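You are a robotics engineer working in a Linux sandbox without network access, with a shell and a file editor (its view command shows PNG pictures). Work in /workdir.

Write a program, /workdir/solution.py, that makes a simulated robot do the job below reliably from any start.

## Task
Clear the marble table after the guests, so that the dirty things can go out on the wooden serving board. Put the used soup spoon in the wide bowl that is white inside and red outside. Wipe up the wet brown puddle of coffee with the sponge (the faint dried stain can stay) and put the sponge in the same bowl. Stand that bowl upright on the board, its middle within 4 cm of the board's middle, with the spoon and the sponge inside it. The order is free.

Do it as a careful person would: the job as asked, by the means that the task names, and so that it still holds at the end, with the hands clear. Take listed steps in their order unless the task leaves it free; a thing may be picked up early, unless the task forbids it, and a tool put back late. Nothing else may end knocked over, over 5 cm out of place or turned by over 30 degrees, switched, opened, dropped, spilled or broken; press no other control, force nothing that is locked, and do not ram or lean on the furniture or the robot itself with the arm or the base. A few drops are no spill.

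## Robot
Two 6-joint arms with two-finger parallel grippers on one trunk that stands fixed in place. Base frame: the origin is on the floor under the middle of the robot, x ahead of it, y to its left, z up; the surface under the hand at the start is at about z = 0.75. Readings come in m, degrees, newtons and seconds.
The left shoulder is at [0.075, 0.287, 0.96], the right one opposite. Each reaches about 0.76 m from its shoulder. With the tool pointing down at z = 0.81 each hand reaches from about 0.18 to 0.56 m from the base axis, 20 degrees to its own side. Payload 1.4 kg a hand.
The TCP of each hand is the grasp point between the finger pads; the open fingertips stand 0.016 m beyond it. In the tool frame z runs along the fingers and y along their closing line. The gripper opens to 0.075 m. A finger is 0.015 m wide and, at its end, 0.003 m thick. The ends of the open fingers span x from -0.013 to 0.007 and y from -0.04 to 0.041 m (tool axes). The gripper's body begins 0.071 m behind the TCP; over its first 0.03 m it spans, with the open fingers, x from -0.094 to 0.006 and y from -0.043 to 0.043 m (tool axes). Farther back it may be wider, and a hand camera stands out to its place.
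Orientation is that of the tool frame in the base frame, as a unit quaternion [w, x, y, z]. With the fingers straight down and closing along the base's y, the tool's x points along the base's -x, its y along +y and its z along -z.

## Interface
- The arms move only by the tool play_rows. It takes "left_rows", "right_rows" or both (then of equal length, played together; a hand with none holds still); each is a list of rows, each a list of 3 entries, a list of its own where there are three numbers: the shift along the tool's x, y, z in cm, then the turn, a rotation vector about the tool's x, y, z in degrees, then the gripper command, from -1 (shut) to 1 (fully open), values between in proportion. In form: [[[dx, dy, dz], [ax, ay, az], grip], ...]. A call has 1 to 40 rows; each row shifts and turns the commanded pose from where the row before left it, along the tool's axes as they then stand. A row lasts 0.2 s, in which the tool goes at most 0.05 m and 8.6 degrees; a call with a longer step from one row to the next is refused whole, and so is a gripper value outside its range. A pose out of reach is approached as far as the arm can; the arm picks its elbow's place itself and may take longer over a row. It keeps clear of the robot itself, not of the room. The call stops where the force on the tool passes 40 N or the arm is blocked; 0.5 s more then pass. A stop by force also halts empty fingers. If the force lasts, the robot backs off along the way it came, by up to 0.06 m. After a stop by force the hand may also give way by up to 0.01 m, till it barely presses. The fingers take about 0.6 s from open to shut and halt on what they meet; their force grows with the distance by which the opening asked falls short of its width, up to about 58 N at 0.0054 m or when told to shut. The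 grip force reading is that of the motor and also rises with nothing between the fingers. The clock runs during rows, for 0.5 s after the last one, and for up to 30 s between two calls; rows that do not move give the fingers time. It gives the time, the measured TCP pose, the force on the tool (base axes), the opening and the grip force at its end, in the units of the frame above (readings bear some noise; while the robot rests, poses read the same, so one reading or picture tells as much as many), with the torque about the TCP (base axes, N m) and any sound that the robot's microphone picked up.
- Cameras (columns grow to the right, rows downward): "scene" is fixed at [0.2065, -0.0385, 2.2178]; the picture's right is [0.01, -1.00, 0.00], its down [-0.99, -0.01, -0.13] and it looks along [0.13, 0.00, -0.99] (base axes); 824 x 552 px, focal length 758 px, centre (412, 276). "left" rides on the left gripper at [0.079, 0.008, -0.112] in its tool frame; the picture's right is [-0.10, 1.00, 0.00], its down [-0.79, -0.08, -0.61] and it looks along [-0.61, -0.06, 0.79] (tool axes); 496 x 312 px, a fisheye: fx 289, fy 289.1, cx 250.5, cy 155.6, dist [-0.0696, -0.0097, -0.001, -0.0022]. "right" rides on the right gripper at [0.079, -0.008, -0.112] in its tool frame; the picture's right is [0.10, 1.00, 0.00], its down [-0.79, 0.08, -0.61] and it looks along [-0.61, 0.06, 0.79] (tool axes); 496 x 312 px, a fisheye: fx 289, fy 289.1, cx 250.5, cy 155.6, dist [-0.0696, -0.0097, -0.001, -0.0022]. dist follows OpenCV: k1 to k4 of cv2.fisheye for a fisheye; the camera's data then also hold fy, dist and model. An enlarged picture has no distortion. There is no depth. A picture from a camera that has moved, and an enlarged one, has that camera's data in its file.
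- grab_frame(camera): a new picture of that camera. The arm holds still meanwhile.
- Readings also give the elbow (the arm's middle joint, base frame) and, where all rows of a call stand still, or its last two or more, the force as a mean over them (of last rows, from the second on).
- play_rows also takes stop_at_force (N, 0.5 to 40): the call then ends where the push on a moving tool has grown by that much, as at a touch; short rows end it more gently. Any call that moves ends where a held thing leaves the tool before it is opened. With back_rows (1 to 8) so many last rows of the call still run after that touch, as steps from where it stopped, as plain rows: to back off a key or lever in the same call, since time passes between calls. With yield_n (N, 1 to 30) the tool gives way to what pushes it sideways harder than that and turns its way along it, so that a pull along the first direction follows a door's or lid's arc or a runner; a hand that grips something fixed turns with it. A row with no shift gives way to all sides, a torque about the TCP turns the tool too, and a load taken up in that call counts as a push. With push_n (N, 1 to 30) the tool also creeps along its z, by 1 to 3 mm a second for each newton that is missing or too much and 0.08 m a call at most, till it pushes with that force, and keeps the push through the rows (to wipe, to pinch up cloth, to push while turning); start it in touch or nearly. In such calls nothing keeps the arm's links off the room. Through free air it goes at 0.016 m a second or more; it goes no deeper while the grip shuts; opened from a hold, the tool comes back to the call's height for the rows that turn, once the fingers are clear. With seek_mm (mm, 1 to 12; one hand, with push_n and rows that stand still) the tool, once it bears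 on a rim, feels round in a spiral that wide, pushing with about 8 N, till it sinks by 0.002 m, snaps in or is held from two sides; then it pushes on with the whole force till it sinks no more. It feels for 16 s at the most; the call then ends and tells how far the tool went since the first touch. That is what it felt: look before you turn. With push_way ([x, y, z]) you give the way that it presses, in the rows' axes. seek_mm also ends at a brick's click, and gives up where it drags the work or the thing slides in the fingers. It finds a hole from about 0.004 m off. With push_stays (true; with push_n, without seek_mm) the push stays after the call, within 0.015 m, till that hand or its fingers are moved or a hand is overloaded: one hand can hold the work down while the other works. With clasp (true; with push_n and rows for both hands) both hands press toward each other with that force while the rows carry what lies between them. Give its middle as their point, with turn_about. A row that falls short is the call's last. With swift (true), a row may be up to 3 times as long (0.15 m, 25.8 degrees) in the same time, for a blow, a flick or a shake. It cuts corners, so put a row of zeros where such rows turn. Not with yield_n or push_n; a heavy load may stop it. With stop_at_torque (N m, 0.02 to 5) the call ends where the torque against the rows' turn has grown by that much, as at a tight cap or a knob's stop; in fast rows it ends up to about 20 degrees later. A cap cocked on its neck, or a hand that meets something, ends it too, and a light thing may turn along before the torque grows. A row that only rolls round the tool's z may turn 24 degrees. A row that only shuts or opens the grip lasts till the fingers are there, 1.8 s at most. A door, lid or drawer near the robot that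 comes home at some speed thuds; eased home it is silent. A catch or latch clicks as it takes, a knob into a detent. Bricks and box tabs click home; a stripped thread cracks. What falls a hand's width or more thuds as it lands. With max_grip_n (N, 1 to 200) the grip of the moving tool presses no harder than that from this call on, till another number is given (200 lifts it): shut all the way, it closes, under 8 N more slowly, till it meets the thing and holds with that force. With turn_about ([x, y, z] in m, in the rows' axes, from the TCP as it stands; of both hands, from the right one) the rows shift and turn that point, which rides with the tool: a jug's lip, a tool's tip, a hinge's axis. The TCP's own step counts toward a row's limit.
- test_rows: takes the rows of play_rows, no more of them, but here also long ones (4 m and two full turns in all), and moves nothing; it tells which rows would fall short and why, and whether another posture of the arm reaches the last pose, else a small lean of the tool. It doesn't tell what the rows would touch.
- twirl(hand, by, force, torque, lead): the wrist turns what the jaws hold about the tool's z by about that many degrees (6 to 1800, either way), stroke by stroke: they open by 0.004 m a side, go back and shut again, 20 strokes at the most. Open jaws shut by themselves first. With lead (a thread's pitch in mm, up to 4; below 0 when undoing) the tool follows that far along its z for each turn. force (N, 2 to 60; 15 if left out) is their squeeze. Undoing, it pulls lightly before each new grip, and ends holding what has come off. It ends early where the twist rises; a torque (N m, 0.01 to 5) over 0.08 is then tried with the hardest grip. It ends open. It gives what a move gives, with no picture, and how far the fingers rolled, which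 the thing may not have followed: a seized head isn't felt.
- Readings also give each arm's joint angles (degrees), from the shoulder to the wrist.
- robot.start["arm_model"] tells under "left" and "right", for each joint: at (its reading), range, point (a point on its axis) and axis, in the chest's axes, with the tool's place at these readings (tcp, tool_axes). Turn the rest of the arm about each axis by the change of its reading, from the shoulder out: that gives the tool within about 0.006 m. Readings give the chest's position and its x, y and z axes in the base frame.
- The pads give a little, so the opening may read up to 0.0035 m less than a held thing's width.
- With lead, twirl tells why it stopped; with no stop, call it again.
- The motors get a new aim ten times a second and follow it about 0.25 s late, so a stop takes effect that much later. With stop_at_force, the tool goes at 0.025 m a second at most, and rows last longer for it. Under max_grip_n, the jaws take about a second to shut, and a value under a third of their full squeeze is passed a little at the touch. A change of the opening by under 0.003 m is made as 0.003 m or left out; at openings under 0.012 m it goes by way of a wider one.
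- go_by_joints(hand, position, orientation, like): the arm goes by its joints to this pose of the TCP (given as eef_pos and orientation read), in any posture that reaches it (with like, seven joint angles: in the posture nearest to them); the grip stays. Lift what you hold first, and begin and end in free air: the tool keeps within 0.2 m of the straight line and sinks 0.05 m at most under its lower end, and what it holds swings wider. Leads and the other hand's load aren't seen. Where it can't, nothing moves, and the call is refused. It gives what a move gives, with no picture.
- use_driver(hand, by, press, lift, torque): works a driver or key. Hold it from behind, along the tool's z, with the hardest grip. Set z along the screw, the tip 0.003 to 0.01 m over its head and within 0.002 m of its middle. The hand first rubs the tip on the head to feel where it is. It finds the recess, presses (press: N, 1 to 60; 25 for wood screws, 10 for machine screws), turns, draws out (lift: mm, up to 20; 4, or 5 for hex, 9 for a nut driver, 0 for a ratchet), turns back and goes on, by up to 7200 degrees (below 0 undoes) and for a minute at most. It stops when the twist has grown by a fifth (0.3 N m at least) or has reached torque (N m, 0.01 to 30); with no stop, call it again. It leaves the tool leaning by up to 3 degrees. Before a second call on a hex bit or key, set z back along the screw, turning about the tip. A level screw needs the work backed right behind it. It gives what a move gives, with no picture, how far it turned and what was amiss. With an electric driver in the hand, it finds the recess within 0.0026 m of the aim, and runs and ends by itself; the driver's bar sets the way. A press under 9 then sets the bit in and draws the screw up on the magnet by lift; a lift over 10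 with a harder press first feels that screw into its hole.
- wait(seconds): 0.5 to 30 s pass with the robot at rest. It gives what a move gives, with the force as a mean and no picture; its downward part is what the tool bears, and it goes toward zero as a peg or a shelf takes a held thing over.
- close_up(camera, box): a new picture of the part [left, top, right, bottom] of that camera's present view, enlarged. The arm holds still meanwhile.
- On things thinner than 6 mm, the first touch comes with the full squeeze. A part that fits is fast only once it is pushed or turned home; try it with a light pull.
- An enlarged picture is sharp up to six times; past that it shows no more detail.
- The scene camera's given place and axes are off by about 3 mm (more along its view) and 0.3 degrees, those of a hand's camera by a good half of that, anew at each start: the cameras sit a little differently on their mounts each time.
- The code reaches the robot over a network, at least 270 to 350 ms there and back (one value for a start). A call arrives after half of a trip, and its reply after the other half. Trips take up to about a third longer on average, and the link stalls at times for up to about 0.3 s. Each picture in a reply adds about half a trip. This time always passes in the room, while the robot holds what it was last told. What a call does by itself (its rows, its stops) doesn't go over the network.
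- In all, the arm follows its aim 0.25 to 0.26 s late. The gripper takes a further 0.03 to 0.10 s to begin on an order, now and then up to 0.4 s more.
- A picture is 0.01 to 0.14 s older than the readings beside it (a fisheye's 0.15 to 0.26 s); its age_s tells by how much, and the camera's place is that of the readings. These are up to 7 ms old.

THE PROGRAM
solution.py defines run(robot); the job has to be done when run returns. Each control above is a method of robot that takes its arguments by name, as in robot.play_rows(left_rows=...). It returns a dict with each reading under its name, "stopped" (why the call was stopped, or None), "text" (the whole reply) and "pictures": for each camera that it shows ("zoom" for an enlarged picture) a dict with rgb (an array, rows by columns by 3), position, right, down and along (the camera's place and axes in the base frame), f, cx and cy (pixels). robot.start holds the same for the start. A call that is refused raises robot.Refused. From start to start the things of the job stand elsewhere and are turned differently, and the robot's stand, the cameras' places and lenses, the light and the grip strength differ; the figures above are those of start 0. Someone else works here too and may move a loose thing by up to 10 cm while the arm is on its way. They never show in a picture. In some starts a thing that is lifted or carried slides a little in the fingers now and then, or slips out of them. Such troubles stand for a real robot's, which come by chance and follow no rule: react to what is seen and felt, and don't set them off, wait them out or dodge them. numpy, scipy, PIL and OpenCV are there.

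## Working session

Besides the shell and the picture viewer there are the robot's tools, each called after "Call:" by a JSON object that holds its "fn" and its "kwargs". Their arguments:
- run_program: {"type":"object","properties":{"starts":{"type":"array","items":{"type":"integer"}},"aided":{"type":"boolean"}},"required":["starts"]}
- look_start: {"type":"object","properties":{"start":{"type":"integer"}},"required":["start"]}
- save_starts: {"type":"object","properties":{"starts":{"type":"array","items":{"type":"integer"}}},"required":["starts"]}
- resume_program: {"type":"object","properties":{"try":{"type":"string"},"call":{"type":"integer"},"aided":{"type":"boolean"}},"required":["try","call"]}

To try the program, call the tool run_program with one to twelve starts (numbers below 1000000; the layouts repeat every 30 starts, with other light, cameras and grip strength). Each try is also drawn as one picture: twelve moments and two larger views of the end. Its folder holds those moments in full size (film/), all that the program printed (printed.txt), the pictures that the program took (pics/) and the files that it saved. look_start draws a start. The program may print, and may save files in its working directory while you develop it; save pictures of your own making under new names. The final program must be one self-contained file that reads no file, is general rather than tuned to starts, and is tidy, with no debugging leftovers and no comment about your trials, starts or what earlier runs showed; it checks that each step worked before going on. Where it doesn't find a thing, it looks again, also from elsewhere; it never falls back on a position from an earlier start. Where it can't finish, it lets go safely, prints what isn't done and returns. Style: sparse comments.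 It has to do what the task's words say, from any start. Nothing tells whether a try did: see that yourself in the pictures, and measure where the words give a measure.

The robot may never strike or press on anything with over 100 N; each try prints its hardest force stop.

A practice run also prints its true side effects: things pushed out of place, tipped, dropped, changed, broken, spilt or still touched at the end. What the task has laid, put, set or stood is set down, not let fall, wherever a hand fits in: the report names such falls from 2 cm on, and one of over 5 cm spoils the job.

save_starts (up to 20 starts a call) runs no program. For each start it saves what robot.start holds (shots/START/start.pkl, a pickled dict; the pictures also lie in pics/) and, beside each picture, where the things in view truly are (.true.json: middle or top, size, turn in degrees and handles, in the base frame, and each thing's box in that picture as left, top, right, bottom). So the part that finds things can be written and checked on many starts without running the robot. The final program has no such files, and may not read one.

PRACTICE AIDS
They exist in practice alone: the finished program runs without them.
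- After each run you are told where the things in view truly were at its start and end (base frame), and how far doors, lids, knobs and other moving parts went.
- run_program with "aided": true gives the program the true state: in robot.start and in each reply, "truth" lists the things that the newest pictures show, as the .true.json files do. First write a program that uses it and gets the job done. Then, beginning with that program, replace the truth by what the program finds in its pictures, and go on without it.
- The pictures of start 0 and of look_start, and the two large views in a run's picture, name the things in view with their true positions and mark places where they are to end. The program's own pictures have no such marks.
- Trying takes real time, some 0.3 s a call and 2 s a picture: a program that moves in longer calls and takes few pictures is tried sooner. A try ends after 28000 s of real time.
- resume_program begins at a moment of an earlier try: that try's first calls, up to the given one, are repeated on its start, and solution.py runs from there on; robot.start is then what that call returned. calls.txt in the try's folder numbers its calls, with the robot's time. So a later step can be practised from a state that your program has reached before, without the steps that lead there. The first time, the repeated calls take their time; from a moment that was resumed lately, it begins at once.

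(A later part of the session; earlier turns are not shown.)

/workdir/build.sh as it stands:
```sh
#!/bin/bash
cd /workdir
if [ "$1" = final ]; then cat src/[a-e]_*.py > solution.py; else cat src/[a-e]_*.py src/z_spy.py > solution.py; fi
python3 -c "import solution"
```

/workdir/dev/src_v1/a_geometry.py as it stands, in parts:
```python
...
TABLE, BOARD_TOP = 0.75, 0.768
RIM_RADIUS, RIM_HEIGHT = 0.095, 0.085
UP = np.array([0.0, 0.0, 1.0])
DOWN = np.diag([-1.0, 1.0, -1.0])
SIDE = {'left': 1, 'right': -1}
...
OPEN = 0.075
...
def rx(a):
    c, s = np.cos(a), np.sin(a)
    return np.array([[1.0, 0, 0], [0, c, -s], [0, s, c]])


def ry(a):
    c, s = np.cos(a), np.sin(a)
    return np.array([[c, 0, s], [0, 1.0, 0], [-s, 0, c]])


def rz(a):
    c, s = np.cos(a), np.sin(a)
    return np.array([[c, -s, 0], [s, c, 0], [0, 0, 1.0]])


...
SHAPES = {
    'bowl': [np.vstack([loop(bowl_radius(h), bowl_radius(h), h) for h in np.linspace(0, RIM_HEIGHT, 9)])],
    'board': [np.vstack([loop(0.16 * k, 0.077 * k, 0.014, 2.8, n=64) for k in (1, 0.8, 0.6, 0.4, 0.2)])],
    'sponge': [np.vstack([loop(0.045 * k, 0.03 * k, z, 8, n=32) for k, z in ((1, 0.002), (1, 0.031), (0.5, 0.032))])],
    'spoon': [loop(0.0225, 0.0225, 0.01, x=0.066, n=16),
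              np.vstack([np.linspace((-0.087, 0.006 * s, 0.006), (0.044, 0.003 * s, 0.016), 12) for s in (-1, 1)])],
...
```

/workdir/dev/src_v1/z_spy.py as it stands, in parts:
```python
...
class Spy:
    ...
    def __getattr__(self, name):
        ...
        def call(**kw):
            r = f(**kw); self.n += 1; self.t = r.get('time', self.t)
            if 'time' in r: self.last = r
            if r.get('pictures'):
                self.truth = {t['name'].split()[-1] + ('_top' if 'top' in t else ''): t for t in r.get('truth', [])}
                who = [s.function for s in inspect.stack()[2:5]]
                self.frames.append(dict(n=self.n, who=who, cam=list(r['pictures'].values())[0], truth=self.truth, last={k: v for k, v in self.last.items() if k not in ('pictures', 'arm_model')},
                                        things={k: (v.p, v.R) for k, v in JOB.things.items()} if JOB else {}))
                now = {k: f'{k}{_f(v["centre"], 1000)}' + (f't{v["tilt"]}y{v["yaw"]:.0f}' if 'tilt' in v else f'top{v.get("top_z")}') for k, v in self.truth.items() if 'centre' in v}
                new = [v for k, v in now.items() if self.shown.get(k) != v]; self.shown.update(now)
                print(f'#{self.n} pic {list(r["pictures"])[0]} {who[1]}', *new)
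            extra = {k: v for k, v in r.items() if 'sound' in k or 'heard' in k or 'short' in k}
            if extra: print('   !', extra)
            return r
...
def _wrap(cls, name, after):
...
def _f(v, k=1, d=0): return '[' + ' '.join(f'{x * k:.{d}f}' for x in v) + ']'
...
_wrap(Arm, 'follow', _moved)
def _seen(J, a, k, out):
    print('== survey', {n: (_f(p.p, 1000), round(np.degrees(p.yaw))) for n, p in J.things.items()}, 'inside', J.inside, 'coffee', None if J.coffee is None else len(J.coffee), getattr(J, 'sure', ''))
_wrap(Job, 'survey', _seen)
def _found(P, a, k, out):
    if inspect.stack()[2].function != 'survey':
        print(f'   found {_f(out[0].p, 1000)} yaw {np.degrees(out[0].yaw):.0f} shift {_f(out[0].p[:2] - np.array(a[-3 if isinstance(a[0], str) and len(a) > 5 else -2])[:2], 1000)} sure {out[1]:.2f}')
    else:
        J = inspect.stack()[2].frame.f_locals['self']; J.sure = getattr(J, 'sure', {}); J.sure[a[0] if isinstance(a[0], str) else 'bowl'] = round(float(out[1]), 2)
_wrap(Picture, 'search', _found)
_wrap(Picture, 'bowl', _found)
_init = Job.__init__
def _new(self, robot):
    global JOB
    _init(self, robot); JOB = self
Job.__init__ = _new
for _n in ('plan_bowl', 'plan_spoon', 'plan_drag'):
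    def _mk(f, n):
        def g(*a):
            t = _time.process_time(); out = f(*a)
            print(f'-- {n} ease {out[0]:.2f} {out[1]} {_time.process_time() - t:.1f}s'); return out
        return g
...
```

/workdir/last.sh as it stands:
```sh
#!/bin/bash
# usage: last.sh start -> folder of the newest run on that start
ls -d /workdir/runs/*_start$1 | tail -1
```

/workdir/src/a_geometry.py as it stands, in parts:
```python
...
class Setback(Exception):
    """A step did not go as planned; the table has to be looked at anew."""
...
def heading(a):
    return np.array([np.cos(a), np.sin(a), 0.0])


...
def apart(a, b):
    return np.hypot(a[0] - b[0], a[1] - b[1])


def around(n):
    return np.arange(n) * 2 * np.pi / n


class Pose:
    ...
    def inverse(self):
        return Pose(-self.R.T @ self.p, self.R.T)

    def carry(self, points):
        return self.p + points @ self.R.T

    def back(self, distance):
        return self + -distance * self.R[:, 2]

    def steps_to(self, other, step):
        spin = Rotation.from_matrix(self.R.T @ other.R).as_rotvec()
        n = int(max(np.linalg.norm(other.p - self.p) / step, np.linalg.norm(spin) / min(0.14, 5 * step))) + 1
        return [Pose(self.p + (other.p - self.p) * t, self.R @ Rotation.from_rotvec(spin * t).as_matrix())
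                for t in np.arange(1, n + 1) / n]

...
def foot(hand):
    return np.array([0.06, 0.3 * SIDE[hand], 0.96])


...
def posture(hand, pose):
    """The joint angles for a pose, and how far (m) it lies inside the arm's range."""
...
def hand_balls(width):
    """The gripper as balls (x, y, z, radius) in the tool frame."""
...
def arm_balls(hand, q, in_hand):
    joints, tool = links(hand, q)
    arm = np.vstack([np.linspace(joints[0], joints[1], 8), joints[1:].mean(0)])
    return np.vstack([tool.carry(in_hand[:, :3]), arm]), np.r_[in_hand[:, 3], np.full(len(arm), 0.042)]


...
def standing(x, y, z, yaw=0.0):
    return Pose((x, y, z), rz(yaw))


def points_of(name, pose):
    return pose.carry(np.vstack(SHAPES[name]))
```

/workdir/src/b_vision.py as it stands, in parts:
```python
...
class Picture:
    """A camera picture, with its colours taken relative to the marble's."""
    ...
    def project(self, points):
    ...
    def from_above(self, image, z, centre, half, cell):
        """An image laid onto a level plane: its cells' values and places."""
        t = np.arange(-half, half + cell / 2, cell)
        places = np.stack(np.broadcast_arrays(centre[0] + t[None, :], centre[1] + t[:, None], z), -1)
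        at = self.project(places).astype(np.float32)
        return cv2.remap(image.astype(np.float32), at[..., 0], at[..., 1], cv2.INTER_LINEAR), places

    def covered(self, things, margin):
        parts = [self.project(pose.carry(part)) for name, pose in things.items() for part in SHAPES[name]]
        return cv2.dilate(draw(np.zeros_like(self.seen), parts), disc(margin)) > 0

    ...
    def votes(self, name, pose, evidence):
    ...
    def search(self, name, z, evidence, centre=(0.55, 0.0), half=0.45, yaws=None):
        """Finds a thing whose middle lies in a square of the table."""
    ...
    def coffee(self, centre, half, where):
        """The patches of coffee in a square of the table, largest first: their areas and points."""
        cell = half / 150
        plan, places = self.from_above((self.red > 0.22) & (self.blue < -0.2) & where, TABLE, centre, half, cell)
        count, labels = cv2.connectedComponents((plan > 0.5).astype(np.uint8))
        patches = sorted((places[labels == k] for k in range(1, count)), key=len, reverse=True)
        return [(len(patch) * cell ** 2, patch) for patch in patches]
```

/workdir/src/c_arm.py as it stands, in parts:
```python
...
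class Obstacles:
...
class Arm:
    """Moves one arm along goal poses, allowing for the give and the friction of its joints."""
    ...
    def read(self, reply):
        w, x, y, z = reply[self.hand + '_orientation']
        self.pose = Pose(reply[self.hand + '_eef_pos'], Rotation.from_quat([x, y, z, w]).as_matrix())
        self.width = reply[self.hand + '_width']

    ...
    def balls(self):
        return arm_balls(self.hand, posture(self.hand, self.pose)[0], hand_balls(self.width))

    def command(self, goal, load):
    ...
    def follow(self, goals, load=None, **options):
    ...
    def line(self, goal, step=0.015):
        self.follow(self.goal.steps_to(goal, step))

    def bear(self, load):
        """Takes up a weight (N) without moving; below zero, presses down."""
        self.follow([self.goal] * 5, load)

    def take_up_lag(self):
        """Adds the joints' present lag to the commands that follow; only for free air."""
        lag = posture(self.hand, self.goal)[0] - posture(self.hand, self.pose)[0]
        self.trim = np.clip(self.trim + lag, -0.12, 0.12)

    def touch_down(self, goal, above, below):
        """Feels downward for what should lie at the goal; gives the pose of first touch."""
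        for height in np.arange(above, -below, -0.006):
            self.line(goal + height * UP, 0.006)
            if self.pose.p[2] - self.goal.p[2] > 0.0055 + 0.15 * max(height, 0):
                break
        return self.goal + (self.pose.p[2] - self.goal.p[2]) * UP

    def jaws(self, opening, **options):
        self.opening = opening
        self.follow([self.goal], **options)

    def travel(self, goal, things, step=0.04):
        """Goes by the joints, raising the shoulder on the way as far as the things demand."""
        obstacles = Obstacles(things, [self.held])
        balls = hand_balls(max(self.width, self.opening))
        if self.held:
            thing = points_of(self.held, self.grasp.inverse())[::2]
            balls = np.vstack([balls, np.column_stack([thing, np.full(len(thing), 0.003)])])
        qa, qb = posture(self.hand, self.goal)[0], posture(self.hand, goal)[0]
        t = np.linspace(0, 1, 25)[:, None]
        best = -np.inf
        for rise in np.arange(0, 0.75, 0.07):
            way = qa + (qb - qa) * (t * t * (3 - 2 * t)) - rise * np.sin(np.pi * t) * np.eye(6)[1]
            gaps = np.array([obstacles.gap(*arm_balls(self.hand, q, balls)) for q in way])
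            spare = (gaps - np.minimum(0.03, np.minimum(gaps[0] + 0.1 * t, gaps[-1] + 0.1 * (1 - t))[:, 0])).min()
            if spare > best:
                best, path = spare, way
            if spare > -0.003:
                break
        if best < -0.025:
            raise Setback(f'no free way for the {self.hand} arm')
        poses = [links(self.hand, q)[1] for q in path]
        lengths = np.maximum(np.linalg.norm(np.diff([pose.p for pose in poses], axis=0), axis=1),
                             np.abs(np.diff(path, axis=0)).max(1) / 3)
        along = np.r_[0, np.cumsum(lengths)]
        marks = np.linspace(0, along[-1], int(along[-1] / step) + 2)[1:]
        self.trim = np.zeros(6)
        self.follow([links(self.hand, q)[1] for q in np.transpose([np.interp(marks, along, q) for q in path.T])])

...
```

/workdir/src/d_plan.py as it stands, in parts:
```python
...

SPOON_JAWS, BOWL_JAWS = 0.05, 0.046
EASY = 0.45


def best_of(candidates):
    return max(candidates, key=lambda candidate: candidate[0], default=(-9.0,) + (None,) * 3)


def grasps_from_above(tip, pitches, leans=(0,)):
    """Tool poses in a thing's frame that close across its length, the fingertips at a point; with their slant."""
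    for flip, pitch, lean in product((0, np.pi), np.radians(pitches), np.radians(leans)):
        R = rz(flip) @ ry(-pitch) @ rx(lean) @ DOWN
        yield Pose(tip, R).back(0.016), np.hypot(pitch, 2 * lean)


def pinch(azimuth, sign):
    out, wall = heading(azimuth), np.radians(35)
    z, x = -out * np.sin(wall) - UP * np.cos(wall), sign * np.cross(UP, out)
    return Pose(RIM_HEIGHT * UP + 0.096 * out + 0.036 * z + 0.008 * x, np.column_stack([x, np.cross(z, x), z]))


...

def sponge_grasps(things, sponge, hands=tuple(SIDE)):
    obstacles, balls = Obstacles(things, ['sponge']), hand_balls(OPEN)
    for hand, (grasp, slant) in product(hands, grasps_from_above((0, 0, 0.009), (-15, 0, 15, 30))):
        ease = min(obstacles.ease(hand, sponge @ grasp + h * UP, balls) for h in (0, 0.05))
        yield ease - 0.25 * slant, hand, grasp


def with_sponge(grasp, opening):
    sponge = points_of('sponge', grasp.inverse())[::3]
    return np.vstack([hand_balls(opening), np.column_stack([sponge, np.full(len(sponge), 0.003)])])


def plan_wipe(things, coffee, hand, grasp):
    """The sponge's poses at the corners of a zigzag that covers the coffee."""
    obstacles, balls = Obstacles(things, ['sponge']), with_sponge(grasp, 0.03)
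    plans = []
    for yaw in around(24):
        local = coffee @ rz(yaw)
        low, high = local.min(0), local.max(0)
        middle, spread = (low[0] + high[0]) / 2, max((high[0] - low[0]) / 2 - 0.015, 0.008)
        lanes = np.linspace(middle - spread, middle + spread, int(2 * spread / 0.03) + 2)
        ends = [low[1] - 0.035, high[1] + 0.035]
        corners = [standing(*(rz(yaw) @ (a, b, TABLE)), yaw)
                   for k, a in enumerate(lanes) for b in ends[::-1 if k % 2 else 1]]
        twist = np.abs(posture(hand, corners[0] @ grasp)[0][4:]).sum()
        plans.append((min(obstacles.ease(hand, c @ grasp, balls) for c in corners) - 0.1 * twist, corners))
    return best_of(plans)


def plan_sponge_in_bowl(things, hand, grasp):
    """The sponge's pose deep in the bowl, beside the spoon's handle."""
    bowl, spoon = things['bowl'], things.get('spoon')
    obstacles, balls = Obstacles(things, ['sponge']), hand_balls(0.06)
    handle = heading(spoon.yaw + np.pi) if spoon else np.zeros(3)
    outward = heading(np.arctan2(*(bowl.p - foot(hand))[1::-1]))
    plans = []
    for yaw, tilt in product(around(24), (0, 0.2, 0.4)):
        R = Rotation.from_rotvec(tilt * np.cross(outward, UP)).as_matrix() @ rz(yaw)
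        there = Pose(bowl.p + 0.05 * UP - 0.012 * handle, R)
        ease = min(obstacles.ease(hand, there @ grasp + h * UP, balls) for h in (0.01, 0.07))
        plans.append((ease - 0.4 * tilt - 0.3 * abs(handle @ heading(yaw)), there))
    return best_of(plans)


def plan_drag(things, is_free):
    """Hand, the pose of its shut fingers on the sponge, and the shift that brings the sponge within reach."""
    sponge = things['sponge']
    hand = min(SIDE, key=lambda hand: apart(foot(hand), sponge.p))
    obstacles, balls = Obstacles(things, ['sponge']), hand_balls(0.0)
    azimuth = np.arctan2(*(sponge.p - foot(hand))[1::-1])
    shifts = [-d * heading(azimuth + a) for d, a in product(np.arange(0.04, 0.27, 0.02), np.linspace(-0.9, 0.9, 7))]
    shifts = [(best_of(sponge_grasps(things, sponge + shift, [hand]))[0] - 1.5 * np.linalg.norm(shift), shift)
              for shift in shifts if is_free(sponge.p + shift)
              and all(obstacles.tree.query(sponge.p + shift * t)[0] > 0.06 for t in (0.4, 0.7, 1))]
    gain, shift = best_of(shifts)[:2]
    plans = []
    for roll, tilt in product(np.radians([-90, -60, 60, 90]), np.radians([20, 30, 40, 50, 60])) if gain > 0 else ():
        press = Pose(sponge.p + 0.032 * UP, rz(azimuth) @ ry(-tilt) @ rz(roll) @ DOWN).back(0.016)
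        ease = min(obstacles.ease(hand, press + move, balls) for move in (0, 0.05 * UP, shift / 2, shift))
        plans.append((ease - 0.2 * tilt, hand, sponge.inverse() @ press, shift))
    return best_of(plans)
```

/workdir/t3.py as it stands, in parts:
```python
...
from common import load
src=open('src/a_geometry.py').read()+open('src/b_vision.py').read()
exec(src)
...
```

```bash
cd /workdir && python3 - <<'EOF'
p='src/d_plan.py'; s=open(p).read()
i,j=s.index("def pinch("),s.index("def sponge_grasps")
s=s[:i]+'''def pinch(azimuth, sign, depth):
    out, wall = heading(azimuth), np.radians(35)
    z, x = -out * np.sin(wall) - UP * np.cos(wall), sign * np.cross(UP, out)
    return Pose(RIM_HEIGHT * UP + 0.096 * out + depth * z + 0.008 * x, np.column_stack([x, np.cross(z, x), z]))


def plan_bowl(things, inside, place):
    """Hand, grasp in the bowl's frame, and the bowl's pose at its new place."""
    bowl, balls = things['bowl'], hand_balls(BOWL_JAWS['sponge' in inside])
    before, after = Obstacles(things, ['bowl']), Obstacles(things, ['bowl', *inside])
    plans = []
    for hand, azimuth, sign, depth in product(SIDE, around(24), (1, -1), (0.036, 0.028)):
        grasp = pinch(azimuth, sign, depth)
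        ease = min(before.ease(hand, (bowl @ grasp).back(d), balls) for d in (0.01, 0.045, 0.08))
        for turn in np.radians(np.arange(-60, 61, 15)) if ease > 0 else ():
            there = standing(*place, bowl.yaw + turn)
            ways = [there @ grasp + 0.008 * UP, there @ grasp + 0.05 * UP, bowl @ grasp + 0.06 * UP]
            twist = abs(posture(hand, ways[0])[0][5] - posture(hand, ways[2])[0][5])
            slant = sum(abs(posture(hand, pose)[0][4]) for pose in ways[1:])
            reach = apart(foot(hand), bowl.p) + apart(foot(hand), place)
            strain = 0.1 * (slant + twist) + 0.2 * (reach - 1) + 30 * (0.036 - depth)
            plans.append((min(ease, *(after.ease(hand, pose, balls) for pose in ways)) - strain, hand, grasp, there))
    return best_of(plans)


def spoon_in_bowl(bowl, azimuth, slope=39, roll=0.0):
    """The spoon with its head on the bowl's floor and its handle toward the rim."""
    R = rz(azimuth + np.pi) @ ry(np.radians(slope)) @ rx(roll)
    return Pose(bowl.p + 0.023 * UP - R @ (0.066, 0, 0.008), R)


def plan_spoon(things):
    """Hand, grasp in the spoon's frame, and the spoon's pose in the bowl."""
    lying, inside = Obstacles(things, ['spoon']), Obstacles({'bowl': things['bowl']})
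    wide, narrow = hand_balls(SPOON_JAWS), hand_balls(0.028)
    plans = []
    for hand, up_handle in product(SIDE, (0.0, 0.02)):
        for grasp, slant in grasps_from_above((-0.02 - up_handle, 0, 0.001), (-20, -10, 0, 10, 20, 30)):
            ease = min(lying.ease(hand, things['spoon'] @ grasp + h * UP, wide) for h in (0, 0.05))
            for azimuth, slope, roll in product(around(16), (43, 49), (0, -0.35, 0.35)) if ease > 0 else ():
                there = spoon_in_bowl(things['bowl'], azimuth, slope, roll)
                if posture(hand, there @ grasp)[1] > 0:
                    ends = min(inside.ease(hand, there @ grasp + h * UP, narrow) for h in (0, 0.08))
                    plans.append((min(ease, ends) - 0.2 * slant - 0.3 * abs(roll) - 5 * up_handle, hand, grasp, there))
    return best_of(plans)


'''+s[j:]
s=s.replace("SPOON_JAWS, BOWL_JAWS = 0.05, 0.046\nEASY = 0.45\n","SPOON_JAWS, BOWL_JAWS = 0.05, (0.046, 0.036)\nSPONGE_PITCHES = (-15, 0, 15, 30)\nEASY, POSSIBLE = 0.4, 0.05\n")
s=s.replace("grasps_from_above((0, 0, 0.009), (-15, 0, 15, 30))","grasps_from_above((0, 0, 0.009), SPONGE_PITCHES)")
s=s.replace('''def grasps_from_above(tip, pitches, leans=(0,)):''','''def grasps_from_above(tip, pitches):''')
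s=s.replace('''    for flip, pitch, lean in product((0, np.pi), np.radians(pitches), np.radians(leans)):
        R = rz(flip) @ ry(-pitch) @ rx(lean) @ DOWN
        yield Pose(tip, R).back(0.016), np.hypot(pitch, 2 * lean)
''','''    for flip, pitch in product((0, np.pi), np.radians(pitches)):
        yield Pose(tip, rz(flip) @ ry(-pitch) @ DOWN).back(0.016), abs(pitch)
''')
s=s.replace("def plan_wipe(things, coffee, hand, grasp):","def plan_wipe(things, hand, grasp, coffee):")
s=s.replace("""    bowl, spoon = things['bowl'], things.get('spoon')
    obstacles, balls = Obstacles(things, ['sponge']), hand_balls(0.06)
    handle = heading(spoon.yaw + np.pi) if spoon else np.zeros(3)
""","""    bowl, spoon = things['bowl'], things.get('spoon')
    obstacles, balls = Obstacles(things, ['sponge']), hand_balls(0.066)
    handle = heading(spoon.yaw + np.pi) if spoon and apart(spoon.p, bowl.p) < 0.08 else np.zeros(3)
""").replace("bowl.p + 0.05 * UP - 0.012 * handle","bowl.p + 0.045 * UP - 0.012 * handle")
s=s.replace("is_free(sponge.p + shift)\n","is_free(sponge.p + shift, 'sponge')\n")
open(p,'w').write(s)
EOF
cat > src/e_job.py <<'EOF'


# ---------------------------------------------------------------- looking

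SURE = {'bowl': 0.3, 'board': 0.5, 'sponge': 0.55, 'spoon': 0.5}
ROOM = {'bowl': 0.11, 'sponge': 0.07}
CENTRED = 0.024


class Scene:
    """What the cameras tell about the table."""

    def __init__(self, robot):
        self.robot = robot
        self.arms = {hand: Arm(robot, hand) for hand in SIDE}
        self.things, self.forms, self.inside = {}, {}, set()
        self.overview, self.table = None, None
        self.spill, self.coffee = None, None

    def picture(self, camera):
        cam = self.robot.grab_frame(camera=camera)['pictures'][camera]
        return Picture(cam, [arm.balls() for arm in self.arms.values()])

    def enlarged(self, point, half):
        corners = self.overview.project(point + np.array([[x, y, 0] for x, y in product((-half, half), repeat=2)]))
        box = np.clip([corners.min(0), corners.max(0)], 0, self.table.shape[::-1]).astype(int).ravel().tolist()
        cam = self.robot.close_up(camera='scene', box=box)['pictures']['zoom']
        return Picture(cam, [arm.balls() for arm in self.arms.values()])

    def park(self):
        for arm in self.arms.values():
            arm.park(self.things)

    def survey(self):
        """Looks at everything anew, and from the hands too if something is missing."""
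        self.park()
        self.overview = self.picture('scene')
        self.table = self.overview.table()
        self.things, self.inside = {}, set()
        self.look(self.overview)
        for hand, x in product(SIDE, (0.27, 0.45)):
            if len(self.things) < 4 or self.spill is None:
                arm = self.arms[hand]
                arm.travel(Pose((x, 0.18 * SIDE[hand], 1.03), DOWN), self.things)
                self.look(self.picture(hand), arm)
        if self.spill is not None:
            close = self.enlarged(self.spill, 0.1)
            patches = [patch for area, patch in close.coffee(self.spill, 0.12, ~close.covered(self.things, 12))
                       if area > 8e-6]
            self.coffee = np.vstack(patches) if patches else None

    def look(self, picture, viewer=None):
        """Adds those of the missing things that the picture shows."""
        things, table = self.things, picture.table()
        if viewer:
            viewer.park(things)
        bowl, sure = (None, 0) if 'bowl' in things else picture.bowl([TABLE + 0.009])
        if sure > SURE['bowl']:
            things['bowl'] = bowl
        self.find(picture, 'board', table & ~picture.covered(things, 3))
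        if sure > SURE['bowl']:
            self.look_into_bowl()
        for name in ('sponge', 'spoon'):
            if self.find(picture, name, table & ~picture.covered(things, 3, 'board')):
                things[name].p[2] = self.support(things[name].p)
        if self.spill is None:
            area, patch = best_of(picture.coffee((0.5, 0.0), 0.45, table & ~picture.covered(things, 3)))[:2]
            if area > 3e-4:
                self.spill = patch.mean(0)

    def find(self, picture, name, where, z=TABLE, *square):
        """Looks for a missing thing in each form that it may take."""
        if name in self.things:
            return False
        evidence, found = picture.evidence(name, where), []
        for form in (form for form in SHAPES if form.startswith(name)):
            pose, sure = picture.search(form, z, evidence, *square)
            if sure > SURE[name]:
                found.append((picture.votes(form, pose, evidence).sum(), form, pose))
        if found:
            _, self.forms[name], self.things[name] = best_of(found)
        return bool(found)

    def look_into_bowl(self):
        bowl = self.things['bowl']
        close = self.enlarged(bowl.p + 0.07 * UP, 0.11)
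        self.things['bowl'] = bowl = close.bowl([self.support(bowl.p)], bowl.p, 0.02)[0]
        azimuth, contrast = close.handle(bowl)
        if contrast > 0.08:
            self.things['spoon'] = spoon_in_bowl(bowl, azimuth)
            self.inside.add('spoon')
        if self.find(close, 'sponge', close.covered({'bowl': bowl}, 0), bowl.p[2] + 0.045, bowl.p, 0.05):
            self.inside.add('sponge')

    def sight(self, arm, name, expected, half):
        """Where the hand's own camera sees a thing, which may differ by centimetres from the scene camera."""
        picture = self.picture(arm.hand)
        if name == 'bowl':
            heights = self.things['bowl'].p[2] + np.arange(-0.012, 0.013, 0.004)
            pose, sure = picture.bowl(heights, expected.p, half)
            return Pose(pose.p, expected.R) if sure > 0.15 else None
        yaws = expected.yaw + np.radians(np.arange(-24, 25, 6))
        pose, sure = picture.search(self.forms[name], expected.p[2], picture.evidence(name), expected.p, half, yaws)
        return pose if sure > 0.45 else None

    def shift_of(self, name):
        """How far the bowl or the board has been moved, as far as the scene camera sees past the arm."""
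        picture, known = self.picture('scene'), self.things[name]
        if name == 'bowl':
            pose, sure = picture.bowl([known.p[2]], known.p, 0.12)
        else:
            pose, sure = picture.search(name, TABLE, picture.evidence(name, self.table), known.p, 0.12)
        return pose.p - known.p if sure > 0.8 * SURE[name] and apart(pose.p, known.p) > 0.025 else np.zeros(3)

    def support(self, point):
        if 'board' not in self.things:
            return TABLE
        x, y, _ = self.things['board'].inverse().carry(point)
        return BOARD_TOP if abs(x / 0.16) ** 2.8 + abs(y / 0.077) ** 2.8 < 1 else TABLE

    def is_free(self, point, name):
        """Whether the thing has room to stand on the bare table there."""
        others = Obstacles(self.things, [name, *self.inside]).tree.data
        return (np.linalg.norm(others[:, :2] - point[:2], axis=1).min() > ROOM[name]
                and (self.spill is None or apart(point, self.spill) > 1.6 * ROOM[name])
                and self.overview.from_above(self.table, TABLE, point, 0.075, 0.015)[0].min() > 0.5)

    def lies_out(self, name):
        return name in self.things and name not in self.inside

    def is_centred(self):
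        things = self.things
        return 'bowl' in things and 'board' in things and apart(things['bowl'].p, things['board'].p) < CENTRED

    def undone(self):
        done = {'put the spoon in the bowl': 'spoon' in self.inside,
                'wipe up the puddle': self.spill is not None and self.coffee is None,
                'put the sponge in the bowl': 'sponge' in self.inside,
                'stand the bowl on the middle of the board': self.is_centred()}
        return [step for step in done if not done[step]]


# ---------------------------------------------------------------- the job

BOWL_WEIGHT = 5.0


class Job(Scene):
    def __init__(self, robot):
        super().__init__(robot)
        self.doubted, self.wipes = set(), 0

    def approach(self, arm, name, grasp, opening, way, far, near, slack):
        """Comes up to a thing, aiming anew by the hand's camera until the jaws are in line; gives the tool's goal."""
        pose = self.things[name]
        arm.opening = opening
        arm.travel(pose @ grasp + (far + 0.03) * way, self.things)
        for distance in (far, near, near, near, near):
            arm.line(pose @ grasp + distance * way)
            arm.take_up_lag()
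            seen = self.sight(arm, name, pose, 0.055 if distance == far else 0.02)
            if seen is None or (apart(seen.p, pose.p) > 0.035 and name not in self.doubted):
                self.doubted.add(name)
                raise Setback(f'the {name} is not where it was')
            pose = seen if posture(arm.hand, seen @ grasp)[1] > 0.004 else Pose(seen.p, pose.R)
            aim = pose @ grasp + distance * way
            if distance == near and abs((aim.p - arm.pose.p) @ aim.R[:, 1]) < slack:
                break
        return pose @ grasp

    def close_on(self, arm, name, grasp, force, widths):
        """Gives the hand's offset from where the scene camera would have put it."""
        arm.jaws(0.0, max_grip_n=force)
        if not widths[0] < arm.width < widths[1]:
            raise Setback(f'the fingers missed the {name}')
        arm.held, arm.grasp, arm.source = name, grasp, arm.goal
        return arm.goal.p - (self.things[name] @ grasp).p

    def let_go(self, arm, opening, there):
        self.things[arm.held] = there
        arm.held = None
        arm.jaws(opening, max_grip_n=200)

    def set_down(self, arm, there, offset, opening, above=0.012):
        goal = there @ arm.grasp + offset
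        arm.line(goal + (above + 0.012) * UP, 0.012)
        arm.take_up_lag()
        arm.line(arm.touch_down(goal, above, 0.026))
        self.let_go(arm, opening, there)
        arm.line(arm.goal + 0.09 * UP, 0.012)

    def ease_of_filling(self, bowl):
        things = {name: pose for name, pose in self.things.items() if name not in self.inside} | {'bowl': bowl}
        eases = [0.0 if self.coffee is not None and apart(bowl.p, self.spill) < 0.17 else 1.0]
        if self.lies_out('spoon'):
            eases.append(plan_spoon(things)[0])
        if self.lies_out('sponge'):
            eases.append(max(plan_sponge_in_bowl(things, hand, grasp)[0] for hand in SIDE
                             for grasp, _ in grasps_from_above((0, 0, 0.009), SPONGE_PITCHES)))
            if apart(things['sponge'].p, bowl.p) < 0.16:
                eases.append(best_of(sponge_grasps(things, things['sponge']))[0])
        return min(eases)

    def place_for_bowl(self):
        """The board's middle, unless the bowl has yet to be filled and cannot be there."""
        bowl = self.things['bowl']
        spots = [standing(x, y, TABLE) for x, y in product(np.arange(0.33, 0.6, 0.05), np.arange(-0.3, 0.31, 0.05))]
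        spots = [spot for spot in spots if self.is_free(spot.p, 'bowl')]
        places = [bowl] + sorted(spots, key=lambda spot: apart(spot.p, bowl.p))
        if 'board' in self.things and not self.is_centred():
            places.insert(0, standing(*self.things['board'].p[:2], BOARD_TOP))
        return next((place for place in places if self.ease_of_filling(place) > 0.3), places[0])

    def place_bowl(self):
        if 'bowl' not in self.things:
            return False
        bowl, place = self.things['bowl'], self.place_for_bowl()
        if place is bowl:
            return False
        ease, hand, grasp, there = plan_bowl(self.things, self.inside, place.p)
        if ease < -0.2:
            return False
        arm, opening = self.arms[hand], BOWL_JAWS['sponge' in self.inside]
        arm.line(self.approach(arm, 'bowl', grasp, opening, -(bowl @ grasp).R[:, 2], 0.085, 0.06, 0.006), 0.012)
        offset = self.close_on(arm, 'bowl', grasp, 200, (0.003, 0.02))
        width = arm.width

        def carry_to(place):
            goal = standing(*place.p[:2], BOARD_TOP + 0.028, place.yaw) + offset
            start = arm.goal @ grasp.inverse()
            start.p[2] = goal.p[2]
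            for pose in start.steps_to(goal, 0.05):
                # The wall thickens toward the rim, so a growing width tells how far the bowl has slid down.
                slid = np.clip(12 * (arm.width - width - 0.0004), 0, 0.03)
                arm.line(pose @ grasp + slid * UP, 0.0125)

        arm.bear(BOWL_WEIGHT)
        carry_to(bowl)
        arm.take_up_lag()
        carry_to(there)
        shift = self.shift_of('board') if there.p[2] > TABLE else np.zeros(3)
        if shift.any():
            self.things['board'] += shift
            there = there + shift if posture(hand, there @ grasp + shift + offset)[1] > 0.01 else bowl
            carry_to(there)
        arm.trim = np.zeros(6)
        arm.line(there @ grasp + offset + 0.005 * UP, 0.006)
        arm.follow([there @ grasp + offset] * 6, 0.0)
        for name in self.inside:
            self.things[name] = there @ bowl.inverse() @ self.things[name]
        self.let_go(arm, opening, there)
        arm.line(arm.goal.back(0.1))
        return True

    def lower_into_bowl(self, arm, there, opening):
        bowl = self.things['bowl']
        arm.travel(there @ arm.grasp + 0.1 * UP, self.things, 0.025)
        arm.line(there @ arm.grasp + 0.08 * UP)
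        arm.take_up_lag()
        shift = self.shift_of('bowl')
        if shift.any():
            for name in ('bowl', *self.inside):
                self.things[name] += shift
            raise Setback('the bowl is not where it was')
        seen = self.sight(arm, 'bowl', bowl, 0.04) or bowl
        arm.line(there @ arm.grasp + (seen.p - bowl.p) + 0.055 * UP, 0.012)
        arm.take_up_lag()
        seen = self.sight(arm, 'bowl', seen, 0.025) or seen
        self.set_down(arm, there, seen.p - bowl.p, opening, 0.036)

    def put_spoon(self):
        if not self.lies_out('spoon') or 'bowl' not in self.things:
            return False
        ease, hand, grasp, there = plan_spoon(self.things)
        if ease < POSSIBLE:
            return False
        arm = self.arms[hand]
        goal = self.approach(arm, 'spoon', grasp, SPOON_JAWS, UP, 0.05, 0.028, 0.006)
        arm.line(arm.touch_down(goal, 0.002, 0.02) + -0.001 * UP)
        self.close_on(arm, 'spoon', grasp, 25, (0.0015, 0.016))
        arm.line(arm.goal + 0.035 * UP, 0.01)
        self.lower_into_bowl(arm, there, 0.028)
        return True

    def take_sponge(self, hand, grasp):
        arm = self.arms[hand]
        top = SHAPES[self.forms['sponge']][0][:, 2].max()
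        goal = self.approach(arm, 'sponge', grasp, OPEN, UP, top + 0.04, top + 0.005, 0.0025)
        touch = arm.touch_down(goal + -0.009 * UP, 0.002, 0.02)
        if touch.p[2] > goal.p[2] + 0.009:
            raise Setback('a finger came down on the sponge')
        arm.line(touch + 0.009 * UP)
        offset = self.close_on(arm, 'sponge', grasp, 12, (0.006, 0.062))
        arm.line(arm.goal + 0.035 * UP, 0.01)
        return arm, offset

    def lay_sponge_aside(self, arm, offset):
        """Lays the held sponge where both hands, but above all the one nearer to the bowl, can take it."""
        hands = sorted(SIDE, key=lambda hand: apart(foot(hand), self.things.get('bowl', arm.goal).p))
        obstacles, balls = Obstacles(self.things, ['sponge']), with_sponge(arm.grasp, OPEN)
        plans = [(-1.0, self.things['sponge'])]
        for point in product(np.arange(0.3, 0.52, 0.04), np.arange(-0.2, 0.34, 0.04), [TABLE]):
            for yaw in around(8) if self.is_free(point, 'sponge') else ():
                there = standing(*point, yaw)
                ease = obstacles.ease(arm.hand, there @ arm.grasp, balls)
                if ease > EASY:
                    near, far = (best_of(sponge_grasps(self.things, there, [hand]))[0] for hand in hands)
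                    plans.append((min(ease, near) + 0.2 * max(far, 0) - 0.3 * apart(point, arm.goal.p), there))
        there = best_of(plans)[1]
        arm.travel(there @ arm.grasp + offset + 0.04 * UP, self.things, 0.025)
        self.set_down(arm, there, offset, OPEN)

    def use_sponge(self, planner, *given):
        """Takes the sponge for a plan, or else first brings it within reach; gives None if that was all."""
        grasps = [each for each in sponge_grasps(self.things, self.things['sponge']) if each[0] > POSSIBLE]
        if best_of(grasps)[0] < EASY and self.draw_sponge_near():
            return None
        if not grasps:
            raise Setback('the sponge is out of reach')
        ease, hand, grasp, plan = best_of((min(ease, plan[0]), hand, grasp, plan[1]) for ease, hand, grasp in grasps
                                          for plan in [planner(self.things, hand, grasp, *given)])
        if ease < POSSIBLE:
            return self.lay_sponge_aside(*self.take_sponge(*best_of(grasps)[1:]))
        return *self.take_sponge(hand, grasp), plan

    def draw_sponge_near(self):
        ease, hand, press, shift = plan_drag(self.things, self.is_free)
        if ease < POSSIBLE:
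            return False
        arm = self.arms[hand]
        taller = (SHAPES[self.forms['sponge']][0][:, 2].max() - 0.032) * UP
        goal = self.approach(arm, 'sponge', press + taller, 0.0, UP, 0.045, 0.025, 0.006)
        arm.line(goal, 0.008)
        arm.bear(-3.5)
        arm.line(goal + shift, 0.01)
        arm.bear(0.0)
        arm.line(arm.goal + 0.05 * UP)
        self.things['sponge'] += shift
        return True

    def wipe(self):
        if self.coffee is None or not self.lies_out('sponge') or self.wipes >= 4:
            return False
        taken = self.use_sponge(plan_wipe, self.coffee)
        if taken:
            arm, offset, corners = taken
            corners = [corner @ arm.grasp + offset for corner in corners]
            arm.travel(corners[0] + 0.04 * UP, self.things, 0.025)
            arm.line(corners[0] + 0.02 * UP)
            arm.take_up_lag()
            rise = arm.touch_down(corners[0], 0.006, 0.02).p - corners[0].p
            arm.follow([corners[0] + rise] * 4, -5.0)
            for corner in corners[1:]:
                arm.line(corner + rise, 0.012)
            self.wipes += 1
            arm.bear(0.0)
            arm.line(arm.goal + 0.035 * UP, 0.01)
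            self.lay_sponge_aside(arm, offset)
        return True

    def put_sponge(self):
        if not self.lies_out('sponge') or 'bowl' not in self.things:
            return False
        taken = self.use_sponge(plan_sponge_in_bowl)
        if taken:
            self.lower_into_bowl(taken[0], taken[2], 0.068)
        return True

    def recover(self, arm):
        """Puts back what the hand still holds, and draws the hand clear."""
        try:
            if arm.held == 'bowl' and arm.width > 0.003:
                below = arm.goal + (arm.source.p[2] - arm.goal.p[2]) * UP
                arm.line(arm.touch_down(below, max(arm.goal.p[2] - below.p[2], 0), 0.02))
            elif arm.held and arm.width > 0.0015:
                arm.line(arm.goal + 0.02 * UP)
                arm.travel(arm.source + 0.04 * UP, self.things, 0.025)
                self.set_down(arm, arm.source @ arm.grasp.inverse(), np.zeros(3), OPEN)
        except Setback as setback:
            print(setback)
        arm.held = None
        if arm.pose.p[2] < 0.93:
            if arm.width > 0.0015:
                arm.jaws(min(arm.width + 0.03, OPEN), max_grip_n=200)
            arm.follow(arm.goal.steps_to(arm.goal.back(0.06) + 0.02 * UP, 0.015), 0.0)


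def run(robot):
    job = Job(robot)
    for rounds_left in range(24, -1, -1):
        try:
            for arm in job.arms.values():
                job.recover(arm)
            job.survey()
            steps = (job.place_bowl, job.put_spoon, job.wipe, job.put_sponge)
            if not (rounds_left and job.undone() and any(step() for step in steps)):
                break
        except (Setback, robot.Refused) as setback:
            print(setback)
    undone = job.undone()
    print('Not done: ' + '; '.join(undone) if undone else 'All done.')
EOF
```

```text
(no output)
```

```bash
cd /workdir && cat > ed.py <<'EOF'
def sub(name, old, new):
    import glob
    path = glob.glob(f'/workdir/src/{name}_*.py')[0]
    s = open(path).read(); assert s.count(old) == 1, (path, old, s.count(old)); open(path, 'w').write(s.replace(old, new))
def between(name, start, end, new):
    import glob
    path = glob.glob(f'/workdir/src/{name}_*.py')[0]
    s = open(path).read(); i = s.index(start); j = s.index(end, i) if end else len(s); open(path, 'w').write(s[:i] + new + s[j:])
EOF
python3 - <<'EOF'
from ed import *
sub('b', """    def covered(self, things, margin):
        parts = [self.project(pose.carry(part)) for name, pose in things.items() for part in SHAPES[name]]
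""", """    def covered(self, things, margin, but=None):
        parts = [self.project(things[name].carry(part)) for name in things if name != but for part in SHAPES[name]]
""")
sub('c', """        return arm_balls(self.hand, posture(self.hand, self.pose)[0], hand_balls(self.width))
""", """        balls = holding(self.held, self.grasp, self.width, 0.008) if self.held else hand_balls(self.width)
        return arm_balls(self.hand, posture(self.hand, self.pose)[0], balls)
""")
sub('c', """        balls = hand_balls(max(self.width, self.opening))
        if self.held:
            thing = points_of(self.held, self.grasp.inverse())[::2]
            balls = np.vstack([balls, np.column_stack([thing, np.full(len(thing), 0.003)])])
""", """        balls = holding(self.held, self.grasp, self.width) if self.held else hand_balls(max(self.width, self.opening))
""")
between('d', "def with_sponge", "def plan_wipe", "")
sub('d', "with_sponge(grasp, 0.03)", "holding('sponge', grasp, 0.04)")
sub('e', "with_sponge(arm.grasp, OPEN)", "holding('sponge', arm.grasp, OPEN)")
s=open('src/a_geometry.py').read()+'''

def holding(name, grasp, width, radius=0.003):
    """The gripper's balls together with those of a thing in it."""
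    thing = points_of(name, grasp.inverse())
    return np.vstack([hand_balls(width), np.column_stack([thing, np.full(len(thing), radius)])])
'''
open('src/a_geometry.py','w').write(s)
sub('e', """                self.look(self.picture(hand), arm)
""", """                picture = self.picture(hand)
                self.park()
                self.look(picture)
""")
sub('e', "def look(self, picture, viewer=None):", "def look(self, picture):")
sub('e', """        if viewer:
            viewer.park(things)
""", "")
between('e', "    def shift_of", "    def support", '''    def board_is_gone(self):
        picture = self.picture('scene')
        votes = picture.votes('board', self.things['board'], picture.evidence('board'))
        return np.mean(votes < 0) > max(0.04, 0.35 * np.mean(votes > 0))

    def bowl_is_gone(self):
        known = self.things['bowl']
        pose, sure = self.picture('scene').bowl([known.p[2]], known.p, 0.12)
        if sure < 0.2 or apart(pose.p, known.p) < 0.025:
            return False
        for name in ('bowl', *self.inside):
            self.things[name] += pose.p - known.p
        return True

''')
between('e', "        shift = self.shift_of('board')", "        arm.trim = np.zeros(6)", """        if there.p[2] > TABLE and self.board_is_gone():
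            there = bowl
            carry_to(there)
""")
between('e', "        shift = self.shift_of('bowl')", "            raise Setback('the bowl is not", """        if self.bowl_is_gone():
""")
sub('e', "goal.p[2] + 0.009:", "goal.p[2] + 0.013:")
sub('e', "self.doubted, self.wipes = set(), 0", "self.doubted = set()")
sub('e', " or self.wipes >= 4:", ":")
sub('e', "            self.wipes += 1\n", "")
sub('e', "if self.ease_of_filling(place) > 0.3), places[0])", "if self.ease_of_filling(place) > (0.15 if place is bowl else 0.35)),\n                    places[0])")
between('e', "def run(robot):", None, '''def run(robot):
    job = Job(robot)
    tries = dict.fromkeys((job.place_bowl, job.put_spoon, job.wipe, job.put_sponge), 7)
    upset = False
    for _ in range(32):
        step = None
        try:
            for arm in job.arms.values() if upset else ():
                job.recover(arm)
            upset = False
            job.survey()
            for step in tries:
                if tries[step] > 0 and step():
                    break
            else:
                break
        except (Setback, robot.Refused) as setback:
            print(setback)
            upset = True
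        if step:
            tries[step] -= 1
    undone = job.undone()
    print('Not done: ' + '; '.join(undone) if undone else 'All done.')
''')
between('z', "def _seen", "_init = ", '''def _seen(J, a, k, out):
    print('== survey', {n: (_f(p.p, 1000), round(np.degrees(p.yaw))) for n, p in J.things.items()}, 'in', J.inside or '', 'coffee', None if J.coffee is None else len(J.coffee), J.forms.get('sponge'), '\\n  ', *SURES, out or ''); SURES.clear()
SURES = []
_wrap(Scene, 'survey', _seen)
def _found(P, a, k, out):
    who = inspect.stack()[2].function
    if who in ('sight', 'bowl_is_gone'):
        print(f'   found {_f(out[0].p, 1000)} yaw {np.degrees(out[0].yaw):.0f} shift {_f(out[0].p[:2] - np.array(a[-3 if isinstance(a[0], str) and len(a) > 5 else -2])[:2], 1000)} sure {out[1]:.2f}')
    else:
        SURES.append(f"{a[0].replace('sponge on ', '') if isinstance(a[0], str) else 'bowl'}:{out[1]:.2f}")
_wrap(Picture, 'search', _found)
_wrap(Picture, 'bowl', _found)
_wrap(Picture, 'handle', lambda P, a, k, out: SURES.append(f'handle:{out[1]:.2f}'))
_wrap(Scene, 'board_is_gone', lambda P, a, k, out: print('   board gone', out))
''')
sub('z', "('plan_bowl', 'plan_spoon', 'plan_drag')", "('plan_bowl', 'plan_spoon', 'plan_drag')")
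sub('z', "print(f'-- {n} ease", "inspect.stack()[1].function == 'ease_of_filling' or print(f'-- {n} ease")
sub('z', "{who[1]}', *new)", "{who[0]}', *new)")
EOF
./build.sh && cat > log.sh <<'EOF'
#!/bin/bash
# usage: log.sh start [pattern]  -> condensed log of the newest run
d=$(/workdir/last.sh $1); echo $d
if [ -n "$2" ]; then grep -v '^\.\.\.' $d/printed.txt | grep -E "$2" | cut -c1-230; else grep -v '^\.\.\.' $d/printed.txt | cut -c1-200; fi
EOF
chmod +x log.sh
```

```text
(no output)
```

Call:
{"fn": "run_program", "kwargs": {"starts": [19,12,1], "aided": true}}

```text
start 19: the program ran to its end; ended at 249 s after 148 calls; force stops 0; side effects: none; picture: runs/015_start19/film.png
truly, at the start (base frame, m): soup spoon middle [0.318, 0.05, 0.759], turned 51.0 degrees; noodle bowl middle [0.584, 0.066, 0.792], turned 99.0 degrees; sponge middle [0.558, 0.312, 0.766]; wooden serving board top [0.389, -0.171, 0.768], turned 178.0 degrees; wooden serving board middle [0.389, -0.171, 0.759], turned 178.0 degrees
truly, at the end (base frame, m): soup spoon middle [0.418, -0.226, 0.831], turned 114.0 degrees; noodle bowl middle [0.387, -0.18, 0.81], turned 54.0 degrees; sponge middle [0.38, -0.17, 0.825]; wooden serving board top [0.389, -0.171, 0.768], turned 178.0 degrees; wooden serving board middle [0.389, -0.171, 0.759], turned 178.0 degrees
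................................................................................................................................................................................................................................................................................................................................................................................................................................................................................................................................................................................................................................................................................................................................................................................................................................................................................................................................................................................................................................................................................................................................................................................................................................................................................................................................................................................................................................................................................................................................................................................................................................................................................................................................................................................................................................................................................................................................................................................................................................................................................................................................................................................................................................................................................................................................................................................................................................................................................................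...................................................................................................

start 12: the program ran to its end; ended at 268 s after 152 calls; force stops 0; side effects: dish sponge on the floor; picture: runs/015_start12/film.png
truly, at the start (base frame, m): soup spoon middle [0.399, -0.092, 0.759], turned -64.0 degrees; noodle bowl middle [0.545, 0.028, 0.792], turned 44.0 degrees; sponge middle [0.476, 0.289, 0.766]; wooden serving board top [0.73, -0.114, 0.768], turned -125.0 degrees; wooden serving board middle [0.73, -0.114, 0.759], turned -125.0 degrees
truly, at the end (base frame, m): soup spoon middle [0.712, -0.14, 0.827], turned 82.0 degrees; noodle bowl middle [0.719, -0.098, 0.81], turned 60.0 degrees; sponge middle [0.167, 0.512, 0.047]; wooden serving board top [0.73, -0.114, 0.768], turned -125.0 degrees
.......................................................................................................................................................................................................................................................................................................................................................................................................................................................................................................................................................................................................................................................................................................................................................................................................................................................................................................................................................................................................................................................................................................................................................................................................................................................................................................................................................................................................................................................................................................................................................................................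............................................................................................................................................................................................................................................................................................................................................................................................................................................................................................................................................................................................................................................................................................................................................................................................................................................................................................................................................................................................................

start 1: the program ran to its end; ended at 491 s after 248 calls; force stops 0; side effects: dish sponge was laid on the spill, not wiped over it; picture: runs/015_start1/film.png
truly, at the start (base frame, m): soup spoon middle [0.352, 0.027, 0.759], turned -54.0 degrees; noodle bowl middle [0.628, 0.006, 0.792], turned 126.0 degrees; sponge middle [0.688, 0.264, 0.766]; wooden serving board top [0.446, -0.249, 0.768], turned 2.0 degrees; wooden serving board middle [0.446, -0.249, 0.759], turned 2.0 degrees
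truly, at the end (base frame, m): soup spoon middle [0.445, -0.192, 0.827], turned -96.0 degrees; noodle bowl middle [0.44, -0.244, 0.81], turned 113.0 degrees; sponge middle [0.653, 0.273, 0.783]; wooden serving board top [0.446, -0.249, 0.768], turned 2.0 degrees; wooden serving board middle [0.446, -0.249, 0.759], turned 2.0 degrees
.............................................................................................................................................................................................................................................................................................................................................................................................................................................................................................................................................................................................................................................................................................................................................................................................................................................................................................................................................................................................................................................................................................................................................................................................................................................................................................................................................................................................................................................................................................................................................................................................................................................................................................................................................................................................................................................................................................................................................................................................................................................................................................................................................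......................................................................................................................................................................................................................................................................................................................................................................................................................................................
```

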